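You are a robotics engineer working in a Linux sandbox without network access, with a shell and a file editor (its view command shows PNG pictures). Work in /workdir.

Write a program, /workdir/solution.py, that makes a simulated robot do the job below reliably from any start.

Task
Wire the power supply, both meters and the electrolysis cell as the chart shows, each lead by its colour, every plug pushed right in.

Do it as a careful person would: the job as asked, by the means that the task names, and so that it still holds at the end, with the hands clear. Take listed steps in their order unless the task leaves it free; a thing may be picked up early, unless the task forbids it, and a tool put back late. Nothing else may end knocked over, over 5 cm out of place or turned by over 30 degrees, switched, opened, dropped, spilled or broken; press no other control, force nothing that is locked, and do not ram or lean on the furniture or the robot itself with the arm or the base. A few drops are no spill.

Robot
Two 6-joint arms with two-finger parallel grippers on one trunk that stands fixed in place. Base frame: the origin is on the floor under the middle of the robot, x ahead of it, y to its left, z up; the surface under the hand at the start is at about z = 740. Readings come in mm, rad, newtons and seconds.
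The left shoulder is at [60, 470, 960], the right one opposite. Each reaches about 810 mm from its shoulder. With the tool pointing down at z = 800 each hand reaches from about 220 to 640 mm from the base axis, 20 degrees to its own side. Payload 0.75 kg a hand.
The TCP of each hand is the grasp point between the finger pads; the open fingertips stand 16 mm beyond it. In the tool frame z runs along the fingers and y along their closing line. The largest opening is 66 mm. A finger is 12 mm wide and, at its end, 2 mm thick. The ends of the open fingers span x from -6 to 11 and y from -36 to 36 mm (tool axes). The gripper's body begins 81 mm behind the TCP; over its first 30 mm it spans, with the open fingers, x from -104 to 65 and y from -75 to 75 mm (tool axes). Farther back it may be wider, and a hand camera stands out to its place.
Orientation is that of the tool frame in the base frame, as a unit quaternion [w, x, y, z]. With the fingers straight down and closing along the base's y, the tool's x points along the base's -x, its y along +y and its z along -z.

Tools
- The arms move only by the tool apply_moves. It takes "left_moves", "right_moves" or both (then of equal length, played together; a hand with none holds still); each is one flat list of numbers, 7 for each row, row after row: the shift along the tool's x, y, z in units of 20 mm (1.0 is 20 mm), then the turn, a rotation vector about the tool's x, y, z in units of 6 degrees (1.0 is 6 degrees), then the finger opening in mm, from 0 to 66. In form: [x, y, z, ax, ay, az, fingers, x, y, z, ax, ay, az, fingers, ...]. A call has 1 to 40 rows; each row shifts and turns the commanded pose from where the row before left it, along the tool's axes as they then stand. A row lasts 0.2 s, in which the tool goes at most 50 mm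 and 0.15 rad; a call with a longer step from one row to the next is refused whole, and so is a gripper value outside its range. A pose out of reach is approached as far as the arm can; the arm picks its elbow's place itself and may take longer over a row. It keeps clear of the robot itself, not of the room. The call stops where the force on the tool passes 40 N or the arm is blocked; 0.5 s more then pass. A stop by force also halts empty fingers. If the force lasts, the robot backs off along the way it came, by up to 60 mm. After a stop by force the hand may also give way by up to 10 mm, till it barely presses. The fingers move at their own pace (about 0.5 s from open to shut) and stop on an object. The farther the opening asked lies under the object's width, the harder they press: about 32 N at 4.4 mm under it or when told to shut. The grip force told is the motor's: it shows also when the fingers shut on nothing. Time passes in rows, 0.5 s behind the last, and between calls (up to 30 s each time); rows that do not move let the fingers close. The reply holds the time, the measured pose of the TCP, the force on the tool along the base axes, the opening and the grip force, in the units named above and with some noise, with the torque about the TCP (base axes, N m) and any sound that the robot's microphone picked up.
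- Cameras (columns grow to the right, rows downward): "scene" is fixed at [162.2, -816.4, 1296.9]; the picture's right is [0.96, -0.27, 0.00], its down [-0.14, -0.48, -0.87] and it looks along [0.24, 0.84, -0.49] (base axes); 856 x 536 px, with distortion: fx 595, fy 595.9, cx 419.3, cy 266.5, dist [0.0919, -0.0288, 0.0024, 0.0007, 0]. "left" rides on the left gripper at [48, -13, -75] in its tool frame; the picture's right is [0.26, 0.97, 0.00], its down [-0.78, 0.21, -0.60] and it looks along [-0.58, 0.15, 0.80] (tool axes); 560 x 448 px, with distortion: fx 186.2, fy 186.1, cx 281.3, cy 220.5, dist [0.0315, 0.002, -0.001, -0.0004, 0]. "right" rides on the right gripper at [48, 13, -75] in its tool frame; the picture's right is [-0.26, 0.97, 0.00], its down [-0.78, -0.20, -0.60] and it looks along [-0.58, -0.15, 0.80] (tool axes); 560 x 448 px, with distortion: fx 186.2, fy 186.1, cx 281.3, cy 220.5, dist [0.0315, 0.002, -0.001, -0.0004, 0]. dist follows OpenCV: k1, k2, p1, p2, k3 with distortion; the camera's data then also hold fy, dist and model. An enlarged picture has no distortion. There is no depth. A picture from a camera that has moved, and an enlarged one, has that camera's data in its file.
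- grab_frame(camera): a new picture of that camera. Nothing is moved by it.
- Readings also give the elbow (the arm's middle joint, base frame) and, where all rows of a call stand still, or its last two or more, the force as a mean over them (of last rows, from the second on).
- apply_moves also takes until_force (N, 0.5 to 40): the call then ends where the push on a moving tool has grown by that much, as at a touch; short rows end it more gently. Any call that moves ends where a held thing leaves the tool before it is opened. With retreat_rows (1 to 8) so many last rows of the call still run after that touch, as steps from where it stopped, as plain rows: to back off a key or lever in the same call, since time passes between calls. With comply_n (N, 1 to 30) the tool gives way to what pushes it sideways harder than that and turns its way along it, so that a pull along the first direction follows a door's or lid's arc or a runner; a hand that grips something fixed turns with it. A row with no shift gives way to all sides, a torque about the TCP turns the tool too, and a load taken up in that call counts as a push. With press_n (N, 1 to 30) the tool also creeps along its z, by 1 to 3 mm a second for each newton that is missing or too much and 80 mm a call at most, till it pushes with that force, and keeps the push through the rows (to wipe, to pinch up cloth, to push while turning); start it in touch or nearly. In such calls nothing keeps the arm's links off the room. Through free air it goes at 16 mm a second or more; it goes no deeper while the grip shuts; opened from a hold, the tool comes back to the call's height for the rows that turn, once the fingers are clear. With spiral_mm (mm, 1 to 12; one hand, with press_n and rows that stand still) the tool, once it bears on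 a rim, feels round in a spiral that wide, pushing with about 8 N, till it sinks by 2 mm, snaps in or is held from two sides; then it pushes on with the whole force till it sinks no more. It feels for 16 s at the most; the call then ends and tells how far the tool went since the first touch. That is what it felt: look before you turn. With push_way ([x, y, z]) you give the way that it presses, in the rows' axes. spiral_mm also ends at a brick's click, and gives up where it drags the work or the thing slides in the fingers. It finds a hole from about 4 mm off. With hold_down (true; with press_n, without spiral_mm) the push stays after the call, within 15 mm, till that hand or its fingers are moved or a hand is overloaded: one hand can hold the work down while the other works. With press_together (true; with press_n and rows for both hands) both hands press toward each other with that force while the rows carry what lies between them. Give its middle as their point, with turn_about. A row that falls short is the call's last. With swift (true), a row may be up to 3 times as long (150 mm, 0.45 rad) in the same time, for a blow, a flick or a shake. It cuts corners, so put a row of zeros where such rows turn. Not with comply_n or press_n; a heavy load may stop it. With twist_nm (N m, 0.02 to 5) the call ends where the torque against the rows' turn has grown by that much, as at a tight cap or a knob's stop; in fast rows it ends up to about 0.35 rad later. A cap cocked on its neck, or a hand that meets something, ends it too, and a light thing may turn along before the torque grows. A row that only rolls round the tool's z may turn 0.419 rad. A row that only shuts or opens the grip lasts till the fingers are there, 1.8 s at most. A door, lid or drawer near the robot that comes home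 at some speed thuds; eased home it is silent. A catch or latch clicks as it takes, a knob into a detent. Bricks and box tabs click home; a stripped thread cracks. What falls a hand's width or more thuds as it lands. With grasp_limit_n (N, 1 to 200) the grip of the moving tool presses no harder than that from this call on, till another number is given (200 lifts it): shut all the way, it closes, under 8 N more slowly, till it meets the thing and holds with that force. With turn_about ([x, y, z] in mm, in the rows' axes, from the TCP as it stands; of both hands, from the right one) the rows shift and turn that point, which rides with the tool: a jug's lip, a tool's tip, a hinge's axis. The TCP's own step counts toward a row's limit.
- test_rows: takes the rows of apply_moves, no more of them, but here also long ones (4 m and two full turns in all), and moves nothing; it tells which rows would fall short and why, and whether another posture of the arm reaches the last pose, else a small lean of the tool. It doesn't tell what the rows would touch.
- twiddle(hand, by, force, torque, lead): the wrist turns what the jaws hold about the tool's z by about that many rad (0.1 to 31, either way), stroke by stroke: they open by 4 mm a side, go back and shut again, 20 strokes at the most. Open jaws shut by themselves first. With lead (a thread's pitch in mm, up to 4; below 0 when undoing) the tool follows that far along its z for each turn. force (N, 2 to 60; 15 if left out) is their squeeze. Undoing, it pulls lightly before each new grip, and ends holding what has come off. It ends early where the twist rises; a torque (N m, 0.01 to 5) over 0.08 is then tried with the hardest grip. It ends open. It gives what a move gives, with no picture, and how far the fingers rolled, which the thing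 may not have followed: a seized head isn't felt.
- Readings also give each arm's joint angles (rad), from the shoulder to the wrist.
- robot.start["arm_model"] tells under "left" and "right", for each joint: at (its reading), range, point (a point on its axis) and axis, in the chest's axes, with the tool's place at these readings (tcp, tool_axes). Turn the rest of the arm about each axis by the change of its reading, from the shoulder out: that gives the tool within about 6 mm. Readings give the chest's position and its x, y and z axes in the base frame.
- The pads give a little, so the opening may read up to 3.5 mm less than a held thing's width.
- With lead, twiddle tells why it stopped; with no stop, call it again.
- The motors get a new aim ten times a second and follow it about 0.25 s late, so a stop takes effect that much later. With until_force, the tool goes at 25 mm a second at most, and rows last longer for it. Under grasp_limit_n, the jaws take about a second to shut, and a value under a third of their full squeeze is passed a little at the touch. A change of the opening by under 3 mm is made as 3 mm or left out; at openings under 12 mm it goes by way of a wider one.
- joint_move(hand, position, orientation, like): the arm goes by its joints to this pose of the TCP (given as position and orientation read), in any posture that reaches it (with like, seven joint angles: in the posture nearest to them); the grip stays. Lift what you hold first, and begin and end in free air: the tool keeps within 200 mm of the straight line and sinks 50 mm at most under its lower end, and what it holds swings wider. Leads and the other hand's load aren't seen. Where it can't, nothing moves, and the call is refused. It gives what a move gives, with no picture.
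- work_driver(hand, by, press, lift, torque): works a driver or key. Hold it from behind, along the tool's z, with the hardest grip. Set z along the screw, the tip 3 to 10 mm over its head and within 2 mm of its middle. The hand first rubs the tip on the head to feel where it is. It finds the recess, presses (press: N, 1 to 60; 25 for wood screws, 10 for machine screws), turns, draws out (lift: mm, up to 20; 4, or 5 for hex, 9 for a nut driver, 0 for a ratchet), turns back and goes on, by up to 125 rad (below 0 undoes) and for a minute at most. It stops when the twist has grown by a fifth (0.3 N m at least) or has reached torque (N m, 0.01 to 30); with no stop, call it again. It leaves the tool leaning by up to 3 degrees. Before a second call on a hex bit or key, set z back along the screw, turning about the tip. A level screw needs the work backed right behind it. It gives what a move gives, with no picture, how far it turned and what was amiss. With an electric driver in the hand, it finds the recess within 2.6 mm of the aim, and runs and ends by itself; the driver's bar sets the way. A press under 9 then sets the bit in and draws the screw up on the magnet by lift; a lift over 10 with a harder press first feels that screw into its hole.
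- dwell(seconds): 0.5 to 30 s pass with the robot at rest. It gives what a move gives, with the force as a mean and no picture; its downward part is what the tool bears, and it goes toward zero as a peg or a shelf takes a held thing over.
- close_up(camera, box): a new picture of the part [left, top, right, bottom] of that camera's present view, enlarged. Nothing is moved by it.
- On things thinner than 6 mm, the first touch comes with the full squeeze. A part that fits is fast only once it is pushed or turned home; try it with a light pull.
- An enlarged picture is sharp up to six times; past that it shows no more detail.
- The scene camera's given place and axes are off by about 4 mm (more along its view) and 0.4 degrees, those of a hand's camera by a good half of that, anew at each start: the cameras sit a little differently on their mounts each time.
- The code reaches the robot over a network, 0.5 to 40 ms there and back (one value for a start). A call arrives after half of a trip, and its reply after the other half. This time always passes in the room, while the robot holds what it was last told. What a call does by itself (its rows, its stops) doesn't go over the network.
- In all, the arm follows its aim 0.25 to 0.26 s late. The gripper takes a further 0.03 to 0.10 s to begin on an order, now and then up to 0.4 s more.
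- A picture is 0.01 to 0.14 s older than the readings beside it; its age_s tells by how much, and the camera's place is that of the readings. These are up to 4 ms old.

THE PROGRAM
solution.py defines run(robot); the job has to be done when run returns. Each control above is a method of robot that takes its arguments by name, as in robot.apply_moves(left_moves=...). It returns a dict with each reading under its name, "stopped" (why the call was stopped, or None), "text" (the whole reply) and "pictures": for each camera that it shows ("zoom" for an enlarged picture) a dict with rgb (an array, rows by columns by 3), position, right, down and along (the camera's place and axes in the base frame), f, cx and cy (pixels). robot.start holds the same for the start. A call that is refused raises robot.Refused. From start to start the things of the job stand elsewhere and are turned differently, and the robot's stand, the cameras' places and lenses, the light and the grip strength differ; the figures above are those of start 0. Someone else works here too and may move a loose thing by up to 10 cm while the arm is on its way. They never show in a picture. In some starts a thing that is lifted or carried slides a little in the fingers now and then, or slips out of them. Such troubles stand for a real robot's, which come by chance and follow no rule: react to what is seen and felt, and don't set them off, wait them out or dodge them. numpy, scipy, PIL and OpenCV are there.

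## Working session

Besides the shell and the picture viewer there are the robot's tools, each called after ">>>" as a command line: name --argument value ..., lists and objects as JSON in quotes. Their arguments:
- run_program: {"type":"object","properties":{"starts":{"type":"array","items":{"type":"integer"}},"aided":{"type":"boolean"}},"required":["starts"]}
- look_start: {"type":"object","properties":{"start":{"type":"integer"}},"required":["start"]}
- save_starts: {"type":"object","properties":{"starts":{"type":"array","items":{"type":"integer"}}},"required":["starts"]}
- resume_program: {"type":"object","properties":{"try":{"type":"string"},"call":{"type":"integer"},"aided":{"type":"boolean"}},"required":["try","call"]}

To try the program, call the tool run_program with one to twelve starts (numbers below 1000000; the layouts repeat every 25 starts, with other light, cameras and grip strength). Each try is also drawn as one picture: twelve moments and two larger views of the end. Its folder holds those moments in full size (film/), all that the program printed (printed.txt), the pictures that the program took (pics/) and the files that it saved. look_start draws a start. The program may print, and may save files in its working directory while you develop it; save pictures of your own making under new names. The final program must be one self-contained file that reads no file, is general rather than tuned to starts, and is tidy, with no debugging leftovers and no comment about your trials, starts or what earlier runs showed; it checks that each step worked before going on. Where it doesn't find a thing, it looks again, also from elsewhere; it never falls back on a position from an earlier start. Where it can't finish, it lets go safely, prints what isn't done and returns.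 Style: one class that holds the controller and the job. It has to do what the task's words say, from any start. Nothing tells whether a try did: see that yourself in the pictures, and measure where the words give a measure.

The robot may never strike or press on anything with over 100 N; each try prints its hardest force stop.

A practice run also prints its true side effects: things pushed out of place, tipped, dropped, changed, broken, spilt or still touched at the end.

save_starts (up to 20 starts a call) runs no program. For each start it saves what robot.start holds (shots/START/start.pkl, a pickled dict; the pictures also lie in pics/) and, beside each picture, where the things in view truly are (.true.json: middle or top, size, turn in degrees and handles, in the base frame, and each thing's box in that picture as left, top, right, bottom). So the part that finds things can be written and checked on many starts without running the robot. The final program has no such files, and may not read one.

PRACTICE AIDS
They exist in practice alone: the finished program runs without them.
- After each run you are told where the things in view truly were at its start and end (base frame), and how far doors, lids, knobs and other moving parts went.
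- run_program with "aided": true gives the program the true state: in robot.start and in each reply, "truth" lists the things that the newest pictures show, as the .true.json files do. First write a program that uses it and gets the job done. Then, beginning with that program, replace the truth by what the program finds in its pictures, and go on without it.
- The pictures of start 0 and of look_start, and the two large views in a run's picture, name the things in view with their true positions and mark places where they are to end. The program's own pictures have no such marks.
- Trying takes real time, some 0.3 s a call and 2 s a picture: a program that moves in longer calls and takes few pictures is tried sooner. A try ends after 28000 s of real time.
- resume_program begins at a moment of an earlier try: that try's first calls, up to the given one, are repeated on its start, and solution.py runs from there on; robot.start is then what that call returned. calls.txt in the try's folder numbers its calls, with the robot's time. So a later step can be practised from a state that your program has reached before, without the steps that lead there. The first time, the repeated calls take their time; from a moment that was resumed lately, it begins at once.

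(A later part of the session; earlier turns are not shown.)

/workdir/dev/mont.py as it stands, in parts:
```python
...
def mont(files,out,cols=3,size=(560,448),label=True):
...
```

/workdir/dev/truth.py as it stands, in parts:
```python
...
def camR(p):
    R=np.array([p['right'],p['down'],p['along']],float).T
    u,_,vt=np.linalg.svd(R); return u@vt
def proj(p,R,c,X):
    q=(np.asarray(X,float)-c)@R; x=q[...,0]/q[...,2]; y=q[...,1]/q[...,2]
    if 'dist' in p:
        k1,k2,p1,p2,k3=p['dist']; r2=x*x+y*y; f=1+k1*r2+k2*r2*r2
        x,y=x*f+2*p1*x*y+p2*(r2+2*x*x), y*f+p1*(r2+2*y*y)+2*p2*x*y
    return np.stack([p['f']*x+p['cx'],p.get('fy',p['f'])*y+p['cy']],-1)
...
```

View /workdir/v/m.png

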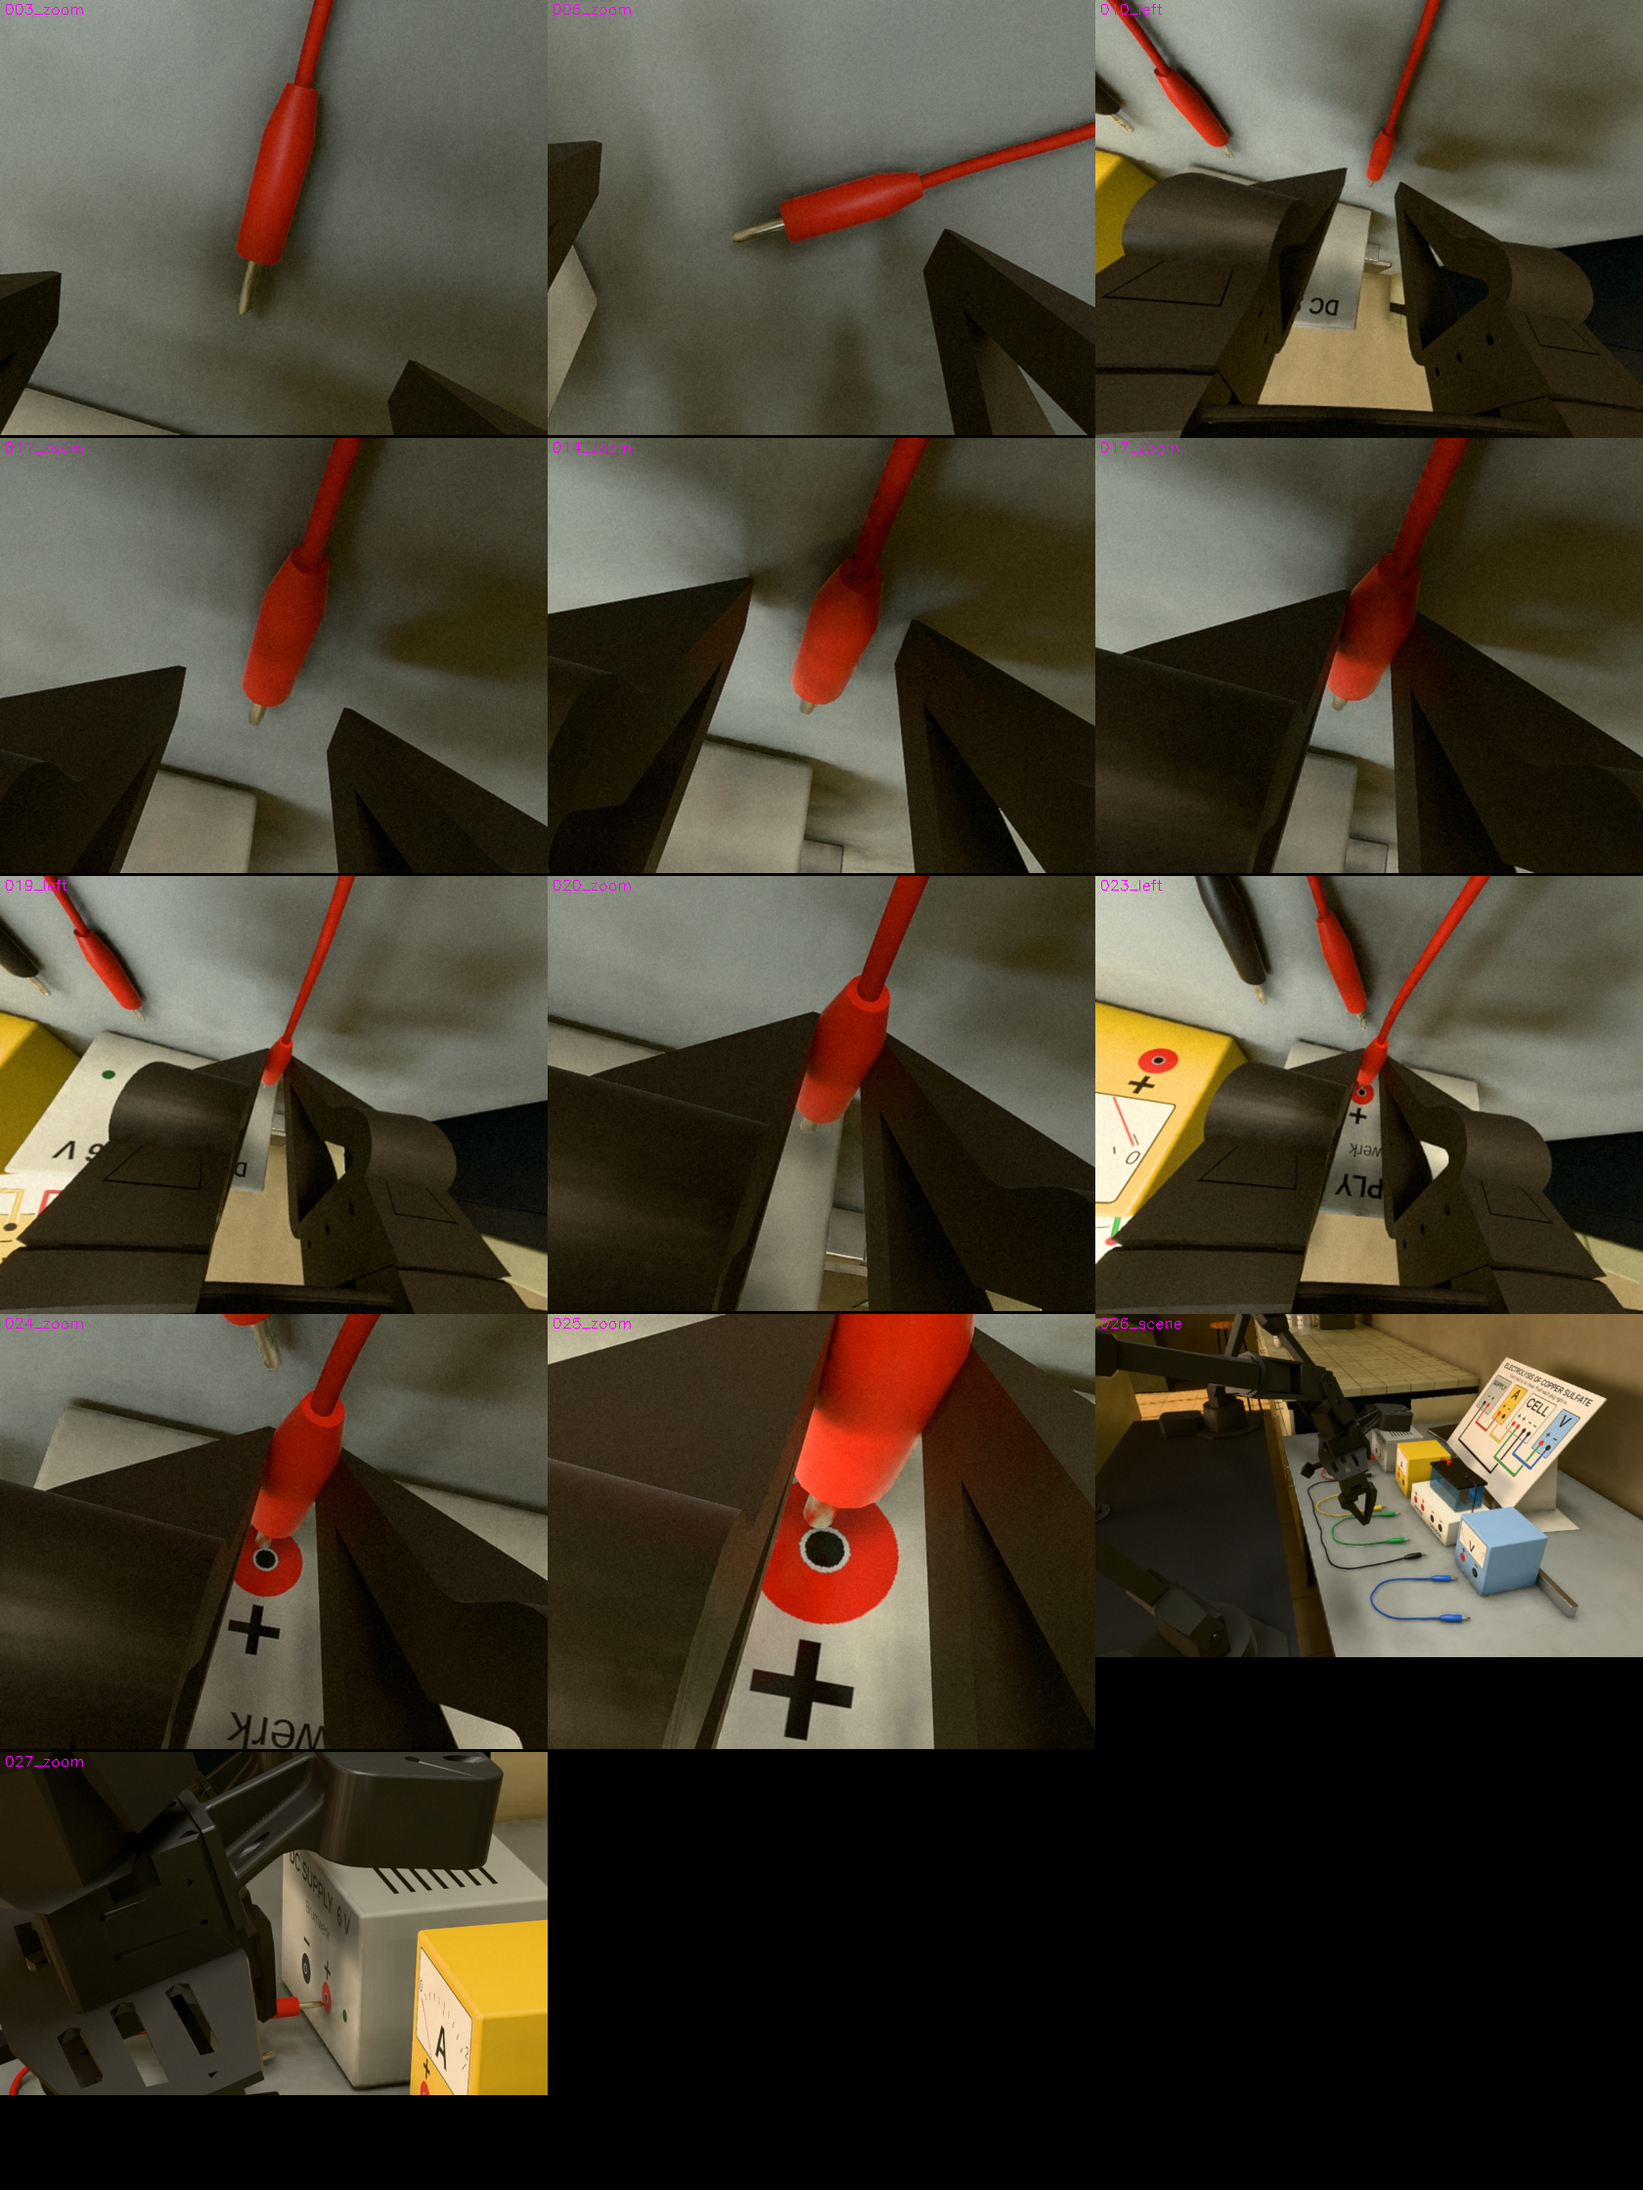

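```bash
cd /workdir; cat > dev/geo.py <<'EOF'
import sys; sys.path.insert(0,'/workdir/dev')
from truth import *
import cv2
def pics(run): return [(i+1,c,p,o) for i,(n,tag,k,o) in enumerate(pickle.load(open(f'/workdir/runs/{run}/log.pkl','rb'))) for c,p in o['pictures'].items()]
def rect(p,o,e1,e2,r1,r2,step,R=None,c=None):
    a=np.arange(*r1,step); b=np.arange(*r2,step)
    X=np.array(o)+a[None,:,None]*np.array(e1)+b[:,None,None]*np.array(e2)
    u=proj(p,camR(p) if R is None else R,p['position'] if c is None else c,X).astype(np.float32)
    return cv2.remap(p['rgb'],u[...,0],u[...,1],cv2.INTER_LINEAR)
def grid(im,n):
    im=im.copy(); im[::n,:]=im[::n,:]//2+np.uint8([0,100,127]); im[:,::n]=im[:,::n]//2+np.uint8([0,100,127]); return im
if __name__=='__main__':
    P=pics('005_start0'); a=np.array([np.cos(.105),np.sin(.105),0]); b=np.array([a[1],-a[0],0])
    A=[grid(rect(P[i][2],[449,325,746],a,b,(-40,40),(-20,20),0.1),50) for i in (0,1)]
    p=P[10][2]
    B=grid(rect(p,[522,243,775],[0,-1,0],[0,0,-1],(-20,20),(-25,15),0.1),50)
    p=P[9][2]
    C=grid(rect(p,[522,243,775],[0,-1,0],[0,0,-1],(-20,20),(-25,15),0.1),50)
    cv2.imwrite('v/m.png',np.hstack([np.vstack(A),np.vstack([B,C])])[...,::-1])
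EOF
python3 dev/geo.py
```

```text
(no output)
```

View /workdir/v/m.png

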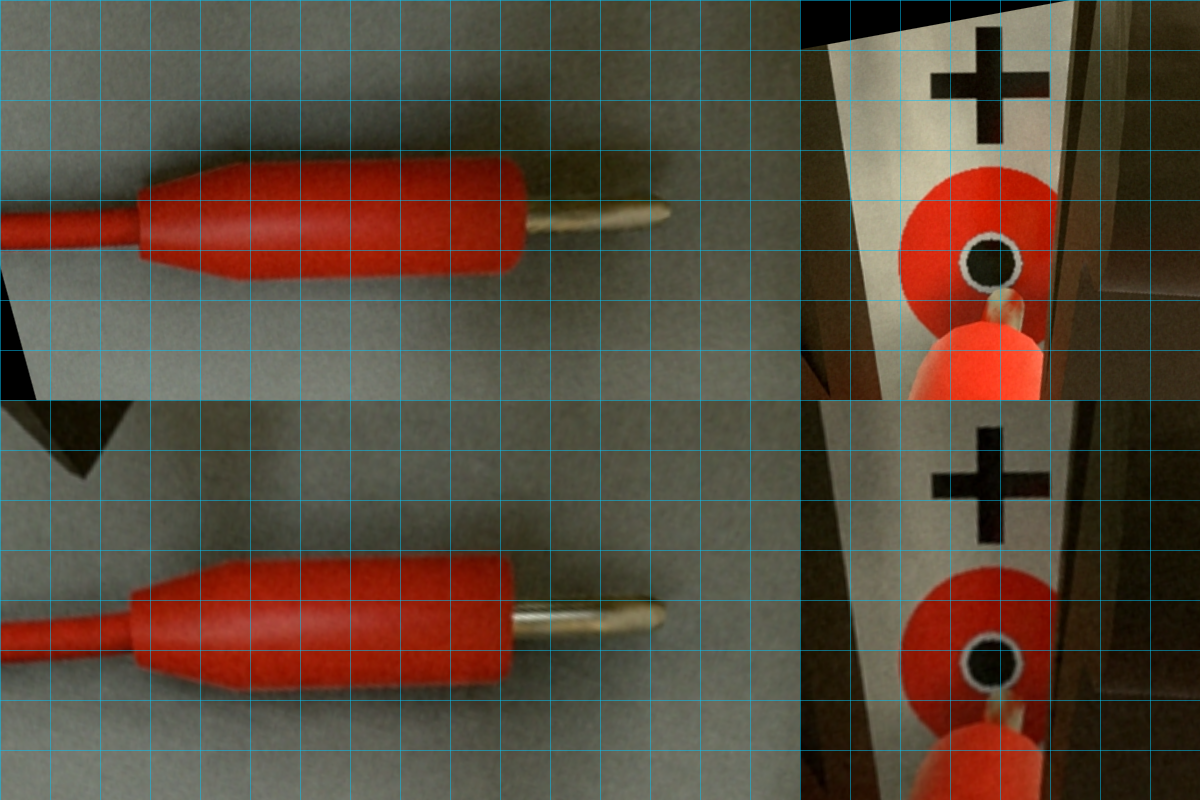

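```bash
cd /workdir; cat > dev/vis0.py <<'EOF'
import numpy as np, cv2
from scipy.spatial.transform import Rotation as Rot
from scipy.ndimage import maximum_filter, gaussian_filter1d
def unit(v): v=np.asarray(v,float); return v/np.linalg.norm(v,axis=-1,keepdims=True)
class View:
    def __init__(s,p):
        R=np.array([p['right'],p['down'],p['along']],float).T; u,_,vt=np.linalg.svd(R)
        s.R=u@vt; s.c=np.array(p['position'],float); s.f=p['f']; s.fy=p.get('fy',p['f']); s.cx=p['cx']; s.cy=p['cy']; s.rgb=p['rgb']
        s.log=np.log(cv2.GaussianBlur(p['rgb'].astype(np.float32),(0,0),0.8)+10)
    def project(s,X):
        q=(X-s.c)@s.R; z=np.maximum(q[...,2],1e-3)
        return np.stack([s.f*q[...,0]/z+s.cx,s.fy*q[...,1]/z+s.cy],-1)
    def ray(s,u):
        return unit(np.stack([(u[...,0]-s.cx)/s.f,(u[...,1]-s.cy)/s.fy,np.ones(u.shape[:-1])],-1)@s.R.T)
    def at(s,im,u):
        u=u.astype(np.float32); return cv2.remap(im,u[...,0],u[...,1],cv2.INTER_LINEAR,borderMode=cv2.BORDER_CONSTANT,borderValue=(np.nan,)*3)
    def hit(s,u,ax,val):
        d=s.ray(u); return s.c+d*((val-s.c[ax])/d[...,ax])[...,None]
def colour_map(L,c):
    r,g,b=L[...,0],L[...,1],L[...,2]
    return {'red':r-np.maximum(g,b),'green':g-np.maximum(r,b),'blue':b-np.maximum(r,g),'yellow':np.minimum(r,g)-b,'black':-L.max(-1)}[c]
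def discs(v,xf):
    st=0.8; ys=np.arange(v.c[1]-400,v.c[1]+400,st); zs=np.arange(700,850,st)
    X=np.stack(np.broadcast_arrays(xf,ys[None],zs[:,None]),-1)
    G=v.at(v.log[...,1].copy(),v.project(X)); best=np.zeros(G.shape,np.float32); rad=best.copy()
    sh=lambda d:cv2.warpAffine(G,np.float32([[1,0,-d[0]],[0,1,-d[1]]]),G.shape[::-1],borderValue=np.nan)
    for r in (7.5,8.4,9.5,10.7,12):
        C=np.array([np.nan_to_num(sh(1.17*r/st*e)-sh(0.75*r/st*e)) for e in [np.array([np.cos(a),np.sin(a)]) for a in np.arange(12)*np.pi/6+np.pi/12]])
        sc=np.sort(np.clip(C,-1,1),0)[:5].mean(0); rad[sc>best]=r; best=np.maximum(best,sc)
    out=[]
    for i,j in zip(*np.nonzero((best>0.3)&(best==maximum_filter(best,15)))):
        c=X[i,j].copy(); r=rad[i,j]; a=np.arange(48)*np.pi/24; E=np.c_[0*a,np.cos(a),np.sin(a)]
        for it in range(2):
            t=np.linspace(0.65,1.3,40)*r
            g=v.at(np.exp(v.log[...,1]),v.project(c+E[:,None]*t[None,:,None])); d=np.nan_to_num(gaussian_filter1d(g,1.5,order=1,axis=1,mode='nearest'))
            k=np.clip(d.argmax(1),1,38); ii=np.arange(48); off=0.5*(d[ii,k-1]-d[ii,k+1])/np.minimum(d[ii,k-1]-2*d[ii,k]+d[ii,k+1],-1e-6)
            rr=t[k]+np.clip(off,-1,1)*(t[1]-t[0]); A=np.c_[a*0+1,np.cos(a),np.sin(a),np.cos(2*a),np.sin(2*a)]; w=np.ones(48)
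            for _ in range(5):
                x=np.linalg.lstsq(A*w[:,None],rr*w,rcond=None)[0]; e=rr-A@x; w=1/np.sqrt(1+(e/0.25)**2)
            c=c+[0,x[1],x[2]]; r=x[0]
        if np.mean(abs(e)<0.5)>0.85 and np.hypot(x[3],x[4])<0.15*r:
            m=v.at(v.log,v.project(c+E[:,None]*0.65*r))[:,0].mean(0)
            out.append(dict(u=v.project(c),r=r,red=m[0]-m[1],score=best[i,j],X=v.c+(c-v.c)*9.5/r))
    return out
RINGS=((-27,3.5),(-17,6.),(11,6.))
def outline(v,p,a,n=60):
    e1=unit(np.cross(a,[0,0,1.])); e2=np.cross(a,e1); t=np.arange(32)*np.pi/16
    B=np.vstack([np.c_[t*0+s,r*np.cos(t),r*np.sin(t)] for s,r in RINGS]); u=v.project(p+B@np.array([a,e1,e2]))
    i=cv2.convexHull(u.astype(np.float32),returnPoints=False)[:,0]; i=np.r_[i,i[0]]
    L=np.r_[0,np.cumsum(np.linalg.norm(np.diff(u[i],axis=0),axis=1))]; t=(np.arange(n)+.5)*L[-1]/n; k=np.searchsorted(L,t)-1; f=((t-L[k])/(L[k+1]-L[k]))[:,None]
    d=unit(u[i[k+1]]-u[i[k]]); return B[i[k]]*(1-f)+B[i[k+1]]*f,np.c_[d[:,1],-d[:,0]]
def frame(a):
    e1=unit(np.cross(a,[0,0,1.])); return np.array([a,e1,np.cross(a,e1)])
def fit_plug(v,col,p,yaw):
    m=np.ascontiguousarray(colour_map(v.log,col)); p=np.array(p,float); ax=lambda y:np.array([np.cos(y),np.sin(y),0])
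    for rng in (6,4,2.5,1.5):
        B,N=outline(v,p,ax(yaw)); u=v.project(p+B@frame(ax(yaw))); s=v.f/((p-v.c)@v.R[:,2])
        t=np.linspace(-rng,rng,41)*s; g=v.at(m,u[:,None]+N[:,None]*t[None,:,None])
        if np.isnan(g).mean()>0.05: return None
        d=-np.nan_to_num(gaussian_filter1d(g,1.5,order=1,axis=1,mode='nearest')); k=d.argmax(1); q=u+N*t[k,None]
        F=lambda x:((v.project(p+[x[0],x[1],0]+B@frame(ax(yaw+x[2]/20)))-q)*N).sum(1)/s
        e0=F(np.zeros(3)); J=np.array([F(x*.1)-e0 for x in np.eye(3)]).T*10; w=np.ones(len(e0))
        for _ in range(6):
            x=np.linalg.lstsq(J*w[:,None],-e0*w,rcond=None)[0]; e=e0+J@x; w=1/np.sqrt(1+(e/(rng/5))**2)
        p=p+[x[0],x[1],0]; yaw+=x[2]/20
    return dict(p=p,yaw=yaw,B=B,N=N,q=q,good=np.mean(abs(e)<0.6))
def find_plugs(v,col,xr,yr,n=2):
    xs=np.arange(*xr); ys=np.arange(*yr); X=np.stack(np.broadcast_arrays(xs[None],ys[:,None],746.),-1)
    m=v.at(np.ascontiguousarray(colour_map(v.log,col)),v.project(X)); ok=np.isfinite(m); m=np.nan_to_num(m,nan=np.nanmedian(m) if ok.any() else 0)
    g=np.mgrid[-34:35,-34:35]; best=np.full(m.shape,-9.,np.float32); ang=best.copy()
    for y in np.radians(np.arange(-60,61,10)):
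        s=g[1]*np.cos(y)+g[0]*np.sin(y); t=-g[1]*np.sin(y)+g[0]*np.cos(y)
        f=lambda k:cv2.filter2D(m,-1,(k/k.sum()).astype(np.float32))
        body=(s>-17)&(s<10); ins=np.minimum(f(body&(t>1)&(t<5)),f(body&(t<-1)&(t>-5)))
        sc=ins-(f(body&(t>9)&(t<13))+f(body&(t<-9)&(t>-13))+f((s>19)&(s<28)&(abs(t)<6)))/3
        ang[sc>best]=y; best=np.maximum(best,sc)
    best[~ok]=-9; i,j=np.unravel_index(best.argmax(),best.shape)
    return X[i,j],ang[i,j],best[i,j]
EOF
cat > dev/ba.py <<'EOF'
import sys; sys.path.insert(0,'/workdir/dev')
from vis0 import *; import pickle,json
from scipy.optimize import least_squares
np.set_printoptions(precision=2, suppress=True, linewidth=200)
def truth(s):
    T={}
    for c in ('scene','left','right'):
        for t in json.load(open(f'/workdir/shots/{s%25}/pics/000_{c}.true.json'))['things']: T[(t['name'],tuple(t['centre']))]=t
    return list(T.values())
if __name__=='__main__':
  for s in (0,2,7):
    L=pickle.load(open(f'runs/004_start{s}/log.pkl','rb')); T=truth(s); obs=[]
    xf=[t for t in T if t['name']=='ammeter'][0]['centre'][0]-60
    for n,tag,k,o in L:
        if n=='apply_moves': last=o; cur=None
        if n=='close_up':
            v=View(o['pictures']['zoom']); h=k['camera']
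            if cur is None: cur=dict(h=h,R=v.R,c=v.c,q=last[h+'_joint angles'],tcp=last[h+'_position'],F=last[h+'_ft_force'],D=[],P=[]); obs.append(cur)
            for d in discs(v,xf): d['ray']=v.ray(d['u'])@v.R; cur['D'].append(d)
            for t in T:
                if t['name'].endswith('plug'):
                    c=np.array(t['centre']); u=v.project(c); col=t['name'].split()[0]
                    if not(20<u[0]<540 and 20<u[1]<420) or abs(c[1]-v.c[1])>220 : continue
                    p,y,sc=find_plugs(v,col,(c[0]-45,c[0]+45),(c[1]-40,c[1]+40))
                    r=fit_plug(v,col,p,y)
                    if r and r['good']>0.7 and sc>0.3: cur['P'].append(dict(t=t,X=c+r['B']@frame(np.array([np.cos(np.radians(t['yaw']+90)),np.sin(np.radians(t['yaw']+90)),0])),N=r['N'],q=(r['q']-[v.cx,v.cy])/v.f,p=r['p'],good=r['good']))
    pickle.dump(obs,open(f'dev/obs{s}.pkl','wb'))
    print(s,[(len(o['D']),len(o['P'])) for o in obs])
    for o in (obs[4],obs[18]): print([(d['X'].round(),round(float(d['red']),1)) for d in o['D']],[(p['t']['name'][:3],(p['p']-p['t']['centre'])[:2].round()) for p in o['P']])
EOF
time python3 dev/ba.py | sed 's/array//g'
```

```text
0 [(21, 0), (51, 0), (57, 0), (58, 0), (67, 1), (82, 0), (85, 0), (61, 0), (86, 0), (33, 0), (71, 0), (91, 1), (39, 3), (30, 3), (83, 4), (54, 0), (67, 1), (97, 2), (60, 2), (79, 1), (59, 2), (51, 2), (30, 1), (56, 1)]
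[(([541., -41., 770.]), 1.6), (([541., -41., 770.]), 1.6), (([537.,  59., 771.]), 0.1), (([538., 107., 771.]), 1.6), (([538., 107., 771.]), 1.6), (([538., 107., 771.]), 1.6), (([541., -41., 770.]), 1.6), (([541., -41., 770.]), 1.6), (([541., -41., 770.]), 1.6), (([538., 107., 771.]), 1.6), (([538., 107., 771.]), 1.6), (([538., 107., 771.]), 1.6), (([538., 107., 771.]), 1.6), (([545., -83., 769.]), 1.5), (([541., -41., 770.]), 1.6), (([542., -41., 769.]), 1.6), (([541., -41., 770.]), 1.6), (([538., 107., 771.]), 1.6), (([538., 107., 771.]), 1.6), (([538., 107., 771.]), 1.6), (([545., -83., 769.]), 1.5), (([546., -83., 769.]), 1.5), (([541., -41., 770.]), 1.6), (([545., -83., 769.]), 1.5), (([545., -83., 769.]), 1.5), (([ 551., -139.,  769.]), 0.0), (([545., -83., 769.]), 1.5), (([546., -83., 769.]), 1.5), (([ 552., -140.,  769.]), 0.0), (([ 552., -140.,  769.]), 0.0), (([ 552., -140.,  769.]), 0.0), (([ 551., -139.,  769.]), 0.0), (([ 552., -140.,  769.]), 0.0), (([ 552., -140.,  769.]), 0.0), (([ 551., -139.,  769.]), 0.0), (([ 551., -139.,  769.]), 0.0), (([ 554., -181.,  769.]), -0.1), (([ 554., -181.,  769.]), -0.1), (([ 554., -181.,  769.]), -0.1), (([ 552., -140.,  769.]), 0.0), (([ 554., -181.,  769.]), -0.1), (([ 554., -181.,  769.]), -0.1), (([ 554., -181.,  769.]), -0.1), (([ 554., -181.,  769.]), -0.1), (([ 554., -181.,  769.]), -0.1), (([ 554., -181.,  769.]), -0.1), (([524., 289., 768.]), 0.3), (([524., 289., 768.]), 0.3), (([524., 289., 769.]), 0.3), (([524., 289., 769.]), 0.3), (([523., 244., 770.]), 1.6), (([524., 289., 769.]), 0.3), (([524., 289., 769.]), 0.3), (([524., 289., 769.]), 0.3), (([524., 289., 768.]), 0.3), (([523., 245., 770.]), 1.6), (([523., 244., 770.]), 1.6), (([523., 245., 770.]), 1.6), (([524., 289., 769.]), 0.3), (([524., 289., 769.]),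 0.3), (([524., 289., 768.]), 0.3), (([524., 289., 768.]), 0.3), (([523., 244., 770.]), 1.6), (([523., 244., 770.]), 1.6), (([524., 289., 768.]), 0.3), (([524., 289., 769.]), 0.3), (([524., 289., 769.]), 0.3)] [('gre', ([5., 1.]))]
[(([ 547., -311.,  772.]), -0.1), (([ 547., -311.,  772.]), -0.1), (([ 546., -311.,  772.]), -0.1), (([ 546., -311.,  772.]), -0.1), (([ 547., -311.,  772.]), -0.1), (([ 545., -261.,  773.]), 1.5), (([ 547., -311.,  772.]), -0.1), (([ 546., -311.,  772.]), -0.1), (([ 546., -311.,  772.]), -0.1), (([ 539., -151.,  775.]), 0.1), (([ 539., -151.,  775.]), 0.1), (([ 546., -311.,  772.]), -0.1), (([ 539., -151.,  775.]), 0.1), (([ 539., -151.,  775.]), 0.1), (([ 539., -151.,  775.]), 0.1), (([520., -18., 780.]), 1.5), (([ 534., -110.,  777.]), -0.1), (([ 534., -110.,  777.]), -0.1), (([ 534., -110.,  777.]), -0.1), (([526., -58., 778.]), 1.5), (([527., -58., 778.]), 1.5), (([520., -18., 780.]), 1.5), (([520., -18., 780.]), 1.5), (([520., -18., 780.]), 1.5), (([ 534., -110.,  777.]), -0.1), (([ 534., -110.,  777.]), -0.1), (([ 534., -110.,  777.]), -0.1), (([ 534., -110.,  776.]), -0.1), (([520., -18., 780.]), 1.5), (([520., -18., 780.]), 1.5), (([520., -18., 780.]), 1.5), (([523.,  80., 780.]), 0.1), (([523.,  80., 780.]), 0.1), (([523.,  80., 780.]), 0.1), (([ 534., -110.,  777.]), -0.1), (([ 534., -110.,  777.]), -0.1), (([ 534., -110.,  777.]), -0.1), (([ 534., -110.,  777.]), -0.1), (([520., -18., 780.]), 1.5), (([520., -18., 780.]), 1.5), (([523.,  80., 780.]), 0.1), (([523.,  80., 780.]), 0.1), (([523.,  80., 780.]), 0.1), (([523.,  80., 780.]), 0.1), (([ 534., -110.,  777.]), -0.1), (([ 534., -110.,  777.]), -0.1), (([523.,  80., 780.]), 0.1), (([523.,  80., 780.]), 0.1), (([523.,  80., 780.]), 0.1), (([524., 129., 781.]), 1.7), (([524., 129.,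 781.]), 1.7), (([524., 129., 781.]), 1.7), (([524., 129., 781.]), 1.7), (([523.,  80., 780.]), 0.1), (([524., 129., 781.]), 1.7), (([524., 129., 781.]), 1.7), (([524., 129., 781.]), 1.7), (([524., 129., 781.]), 1.7), (([524., 129., 781.]), 1.7), (([524., 129., 781.]), 1.7)] [('blu', ([ 1., 19.])), ('gre', ([-1., 19.]))]
2 [(28, 0), (56, 0), (68, 0), (38, 0), (72, 1), (83, 0), (62, 1), (27, 0), (69, 0), (19, 1), (55, 0), (66, 0), (35, 0), (25, 2), (47, 1), (40, 0), (42, 1), (69, 0), (73, 0), (61, 0), (61, 0), (61, 0), (33, 0), (39, 1)]
[(([474., 209., 771.]), 1.4), (([474., 209., 771.]), 1.4), (([474., 209., 771.]), 1.4), (([474., 209., 771.]), 1.4), (([474., 209., 771.]), 1.4), (([474., 209., 771.]), 1.4), (([474., 209., 771.]), 1.4), (([479.,  60., 774.]), 1.4), (([479.,  60., 775.]), 1.4), (([479.,  60., 775.]), 1.4), (([479.,  60., 774.]), 1.4), (([479.,  60., 774.]), 1.4), (([479.,  60., 775.]), 1.4), (([480.,  20., 776.]), 1.3), (([480.,  20., 776.]), 1.3), (([480.,  20., 776.]), 1.3), (([479.,  60., 775.]), 1.4), (([479.,  60., 775.]), 1.4), (([479.,  60., 775.]), 1.4), (([480.,  20., 776.]), 1.3), (([480.,  20., 776.]), 1.3), (([480.,  20., 776.]), 1.3), (([480.,  20., 776.]), 1.3), (([481., -33., 777.]), -0.2), (([481., -33., 777.]), -0.2), (([480.,  20., 776.]), 1.3), (([480.,  20., 776.]), 1.3), (([481., -33., 777.]), -0.2), (([481., -33., 777.]), -0.2), (([481., -33., 777.]), -0.2), (([481., -33., 777.]), -0.2), (([480., -70., 780.]), -0.2), (([481., -33., 777.]), -0.2), (([481., -33., 777.]), -0.2), (([481., -33., 777.]), -0.2), (([481., -33., 777.]), -0.2), (([480., -70., 780.]), -0.2), (([480., -70., 780.]), -0.2), (([480., -70., 780.]), -0.2), (([480., -70., 780.]), -0.2), (([481., -33., 777.]), -0.2), (([481., -33., 777.]), -0.2), (([480., -70., 780.]),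 -0.2), (([480., -70., 780.]), -0.2), (([480., -70., 780.]), -0.2), (([480., -70., 780.]), -0.2), (([479., -70., 780.]), -0.2), (([480., -70., 780.]), -0.2), (([453., 384., 769.]), 0.1), (([453., 384., 769.]), 0.1), (([453., 384., 769.]), 0.1), (([453., 384., 769.]), 0.1), (([453., 384., 769.]), 0.1), (([453., 384., 769.]), 0.1), (([453., 384., 769.]), 0.1), (([453., 384., 769.]), 0.1), (([453., 384., 769.]), 0.1), (([453., 384., 769.]), 0.1), (([453., 384., 769.]), 0.1), (([453., 384., 769.]), 0.1), (([452., 384., 769.]), 0.1), (([453., 384., 769.]), 0.1), (([453., 384., 769.]), 0.1), (([457., 342., 770.]), 1.5), (([457., 342., 769.]), 1.5), (([457., 342., 769.]), 1.5), (([457., 342., 769.]), 1.5), (([457., 342., 769.]), 1.5), (([457., 342., 769.]), 1.5), (([457., 342., 769.]), 1.5), (([457., 342., 769.]), 1.5), (([457., 342., 769.]), 1.5)] [('red', ([-17., -18.]))]
[(([ 473., -185.,  757.]), 1.2), (([ 481., -238.,  755.]), -0.4), (([ 480., -237.,  755.]), -0.4), (([478., -83., 763.]), -0.2), (([478., -84., 763.]), -0.2), (([479., -84., 762.]), -0.2), (([479., -84., 762.]), -0.2), (([479., -84., 762.]), -0.2), (([478., -84., 763.]), -0.2), (([479., -84., 763.]), -0.2), (([479., -84., 762.]), -0.2), (([479., -84., 762.]), -0.2), (([482., -44., 763.]), -0.4), (([482., -44., 763.]), -0.4), (([482., -44., 763.]), -0.4), (([482., -44., 763.]), -0.4), (([479., -84., 762.]), -0.2), (([479., -84., 762.]), -0.2), (([479., -84., 762.]), -0.2), (([482., -44., 763.]), -0.4), (([482., -44., 763.]), -0.4), (([482., -44., 763.]), -0.4), (([482., -44., 763.]), -0.4), (([482., -44., 763.]), -0.4), (([482., -44., 763.]), -0.4), (([482., -44., 763.]), -0.4), (([482., -44., 763.]), -0.4), (([482., -44., 763.]), -0.4), (([482., -44., 763.]), -0.4), (([482., -44., 763.]), -0.4), (([484.,   9.,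 764.]), 1.4), (([484.,   9., 763.]), 1.4), (([484.,   9., 763.]), 1.4), (([484.,   9., 764.]), 1.4), (([484.,   9., 764.]), 1.4), (([484.,   9., 763.]), 1.4), (([484.,   9., 763.]), 1.4), (([484.,   9., 764.]), 1.4), (([484.,   9., 764.]), 1.4), (([484.,   9., 764.]), 1.4), (([484.,   9., 764.]), 1.4), (([485.,  49., 764.]), 1.2), (([485.,  49., 764.]), 1.2), (([485.,  49., 764.]), 1.2), (([484.,   9., 763.]), 1.4), (([485.,  49., 764.]), 1.2), (([485.,  49., 764.]), 1.2), (([485.,  49., 764.]), 1.2), (([485.,  49., 764.]), 1.2), (([485.,  49., 764.]), 1.2), (([485.,  49., 764.]), 1.2), (([488., 151., 766.]), -0.2), (([488., 151., 766.]), -0.2), (([488., 151., 766.]), -0.2), (([488., 151., 766.]), -0.2), (([488., 151., 766.]), -0.2), (([488., 151., 766.]), -0.2), (([488., 151., 766.]), -0.2), (([488., 151., 766.]), -0.2), (([488., 151., 766.]), -0.2), (([488., 151., 766.]), -0.2), (([488., 151., 766.]), -0.2), (([490., 200., 767.]), 1.5), (([490., 200., 767.]), 1.5), (([488., 151., 766.]), -0.2), (([488., 151., 766.]), -0.2), (([490., 200., 767.]), 1.5), (([490., 200., 767.]), 1.5), (([490., 200., 767.]), 1.5), (([490., 200., 767.]), 1.5), (([490., 199., 767.]), 1.5), (([490., 199., 767.]), 1.5), (([490., 200., 767.]), 1.5)] []
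7 [(12, 0), (11, 0), (7, 1), (19, 0), (21, 0), (20, 0), (27, 0), (16, 0), (14, 0), (8, 0), (14, 0), (20, 0), (13, 2), (11, 2), (17, 0), (12, 0), (18, 0), (25, 1), (12, 0), (29, 1), (15, 0), (6, 0), (4, 1), (11, 0)]
[(([520.,  77., 761.]), 0.9), (([531.,  28., 758.]), 0.4), (([531.,  28., 758.]), 0.4), (([531.,  28., 758.]), 0.4), (([531.,  28., 758.]), 0.4), (([548., -71., 758.]), 0.8), (([ 551., -113.,  757.]), 0.8), (([ 560., -172.,  754.]), 0.2), (([ 561., -212.,  755.]), 0.2), (([ 560., -172.,  754.]), 0.2), (([ 561., -212.,  755.]), 0.2), (([ 561., -213.,  755.]), 0.2), (([528., 252., 760.]), 0.2), (([528., 252., 760.]), 0.2), (([528., 252., 760.]), 0.2), (([529., 252., 760.]), 0.2), (([529., 252., 760.]), 0.2), (([528., 252., 760.]), 0.2), (([527., 206., 762.]), 0.9), (([528., 252., 760.]), 0.2), (([529., 252., 760.]), 0.2)] []
[(([ 554., -200.,  781.]), 0.1), (([502.,  69., 779.]), 0.9), (([513.,  27., 779.]), 0.3), (([513.,  27., 779.]), 0.3), (([513.,  27., 779.]), 0.3), (([513.,  27., 779.]), 0.3), (([513.,  27., 779.]), 0.3), (([513.,  27., 779.]), 0.3), (([513.,  27., 779.]), 0.3), (([537., -67., 780.]), 1.1), (([ 542., -106.,  780.]), 0.8), (([ 547., -159.,  781.]), 0.1)] []
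real	3m20.723s
user	3m23.671s
sys	0m12.182s
```

```bash
cd /workdir; sed -i 's/np.sort(np.clip(C,-1,1),0)/np.sort(np.tanh(C),0)/' dev/vis0.py; cat > dev/t1.py <<'EOF'
import sys; sys.path.insert(0,'/workdir/dev')
from vis0 import *; import pickle; from ba import truth; from mont import mont
ims=[]
for s,idx in ((0,(9,36)),(2,(8,30)),(7,(9,37))):
    Z=[o['pictures']['zoom'] for n,tag,k,o in pickle.load(open(f'runs/004_start{s}/log.pkl','rb')) if n=='close_up']
    for i in idx:
        v=View(Z[i]); im=v.rgb[...,::-1].copy()
        for t in truth(s):
            if t['name'].endswith('plug'):
                c=np.array(t['centre']); u=v.project(c); col=t['name'].split()[0]
                if not(20<u[0]<540 and 20<u[1]<420): continue
                p,y,sc=find_plugs(v,col,(c[0]-45,c[0]+45),(c[1]-40,c[1]+40)); r=fit_plug(v,col,p,y)
                cv2.circle(im,v.project(p).astype(int),3,(255,0,255),-1)
                if r:
                    for q in r['q']: cv2.circle(im,q.round().astype(int),1,(255,255,255),-1)
                    print(s,i,col,round(float(sc),2),r['good'].round(2),(r['p']-c).round())
        ims.append(im)
mont(ims,'v/m.png',3,(480,384))
EOF
python3 dev/t1.py
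```

```text
0 9 red 1.38 0.63 [-6. -6.  0.]
0 9 red 1.43 0.55 [-4. -3.  0.]
0 9 black 1.03 0.42 [-2. -1.  0.]
0 36 black 1.24 0.55 [-0. 16.  0.]
0 36 green 0.78 0.58 [-1. 16.  0.]
0 36 blue 0.65 0.75 [ 1. 19.  0.]
0 36 blue 0.58 0.45 [ 5. 21.  0.]
2 8 green 0.82 0.67 [-6. -6.  0.]
2 30 blue 0.66 0.7 [-25.   2.   0.]
2 30 blue 0.62 0.65 [-30.   9.   0.]
7 9 red 1.19 0.53 [-19.  -0.   0.]
7 9 red 1.05 0.45 [-20.   4.   0.]
7 9 black 0.76 0.57 [-15.  10.   0.]
7 37 yellow 1.7 0.6 [ 4. 16.  0.]
7 37 green 0.78 0.43 [-4. 10.  0.]
```

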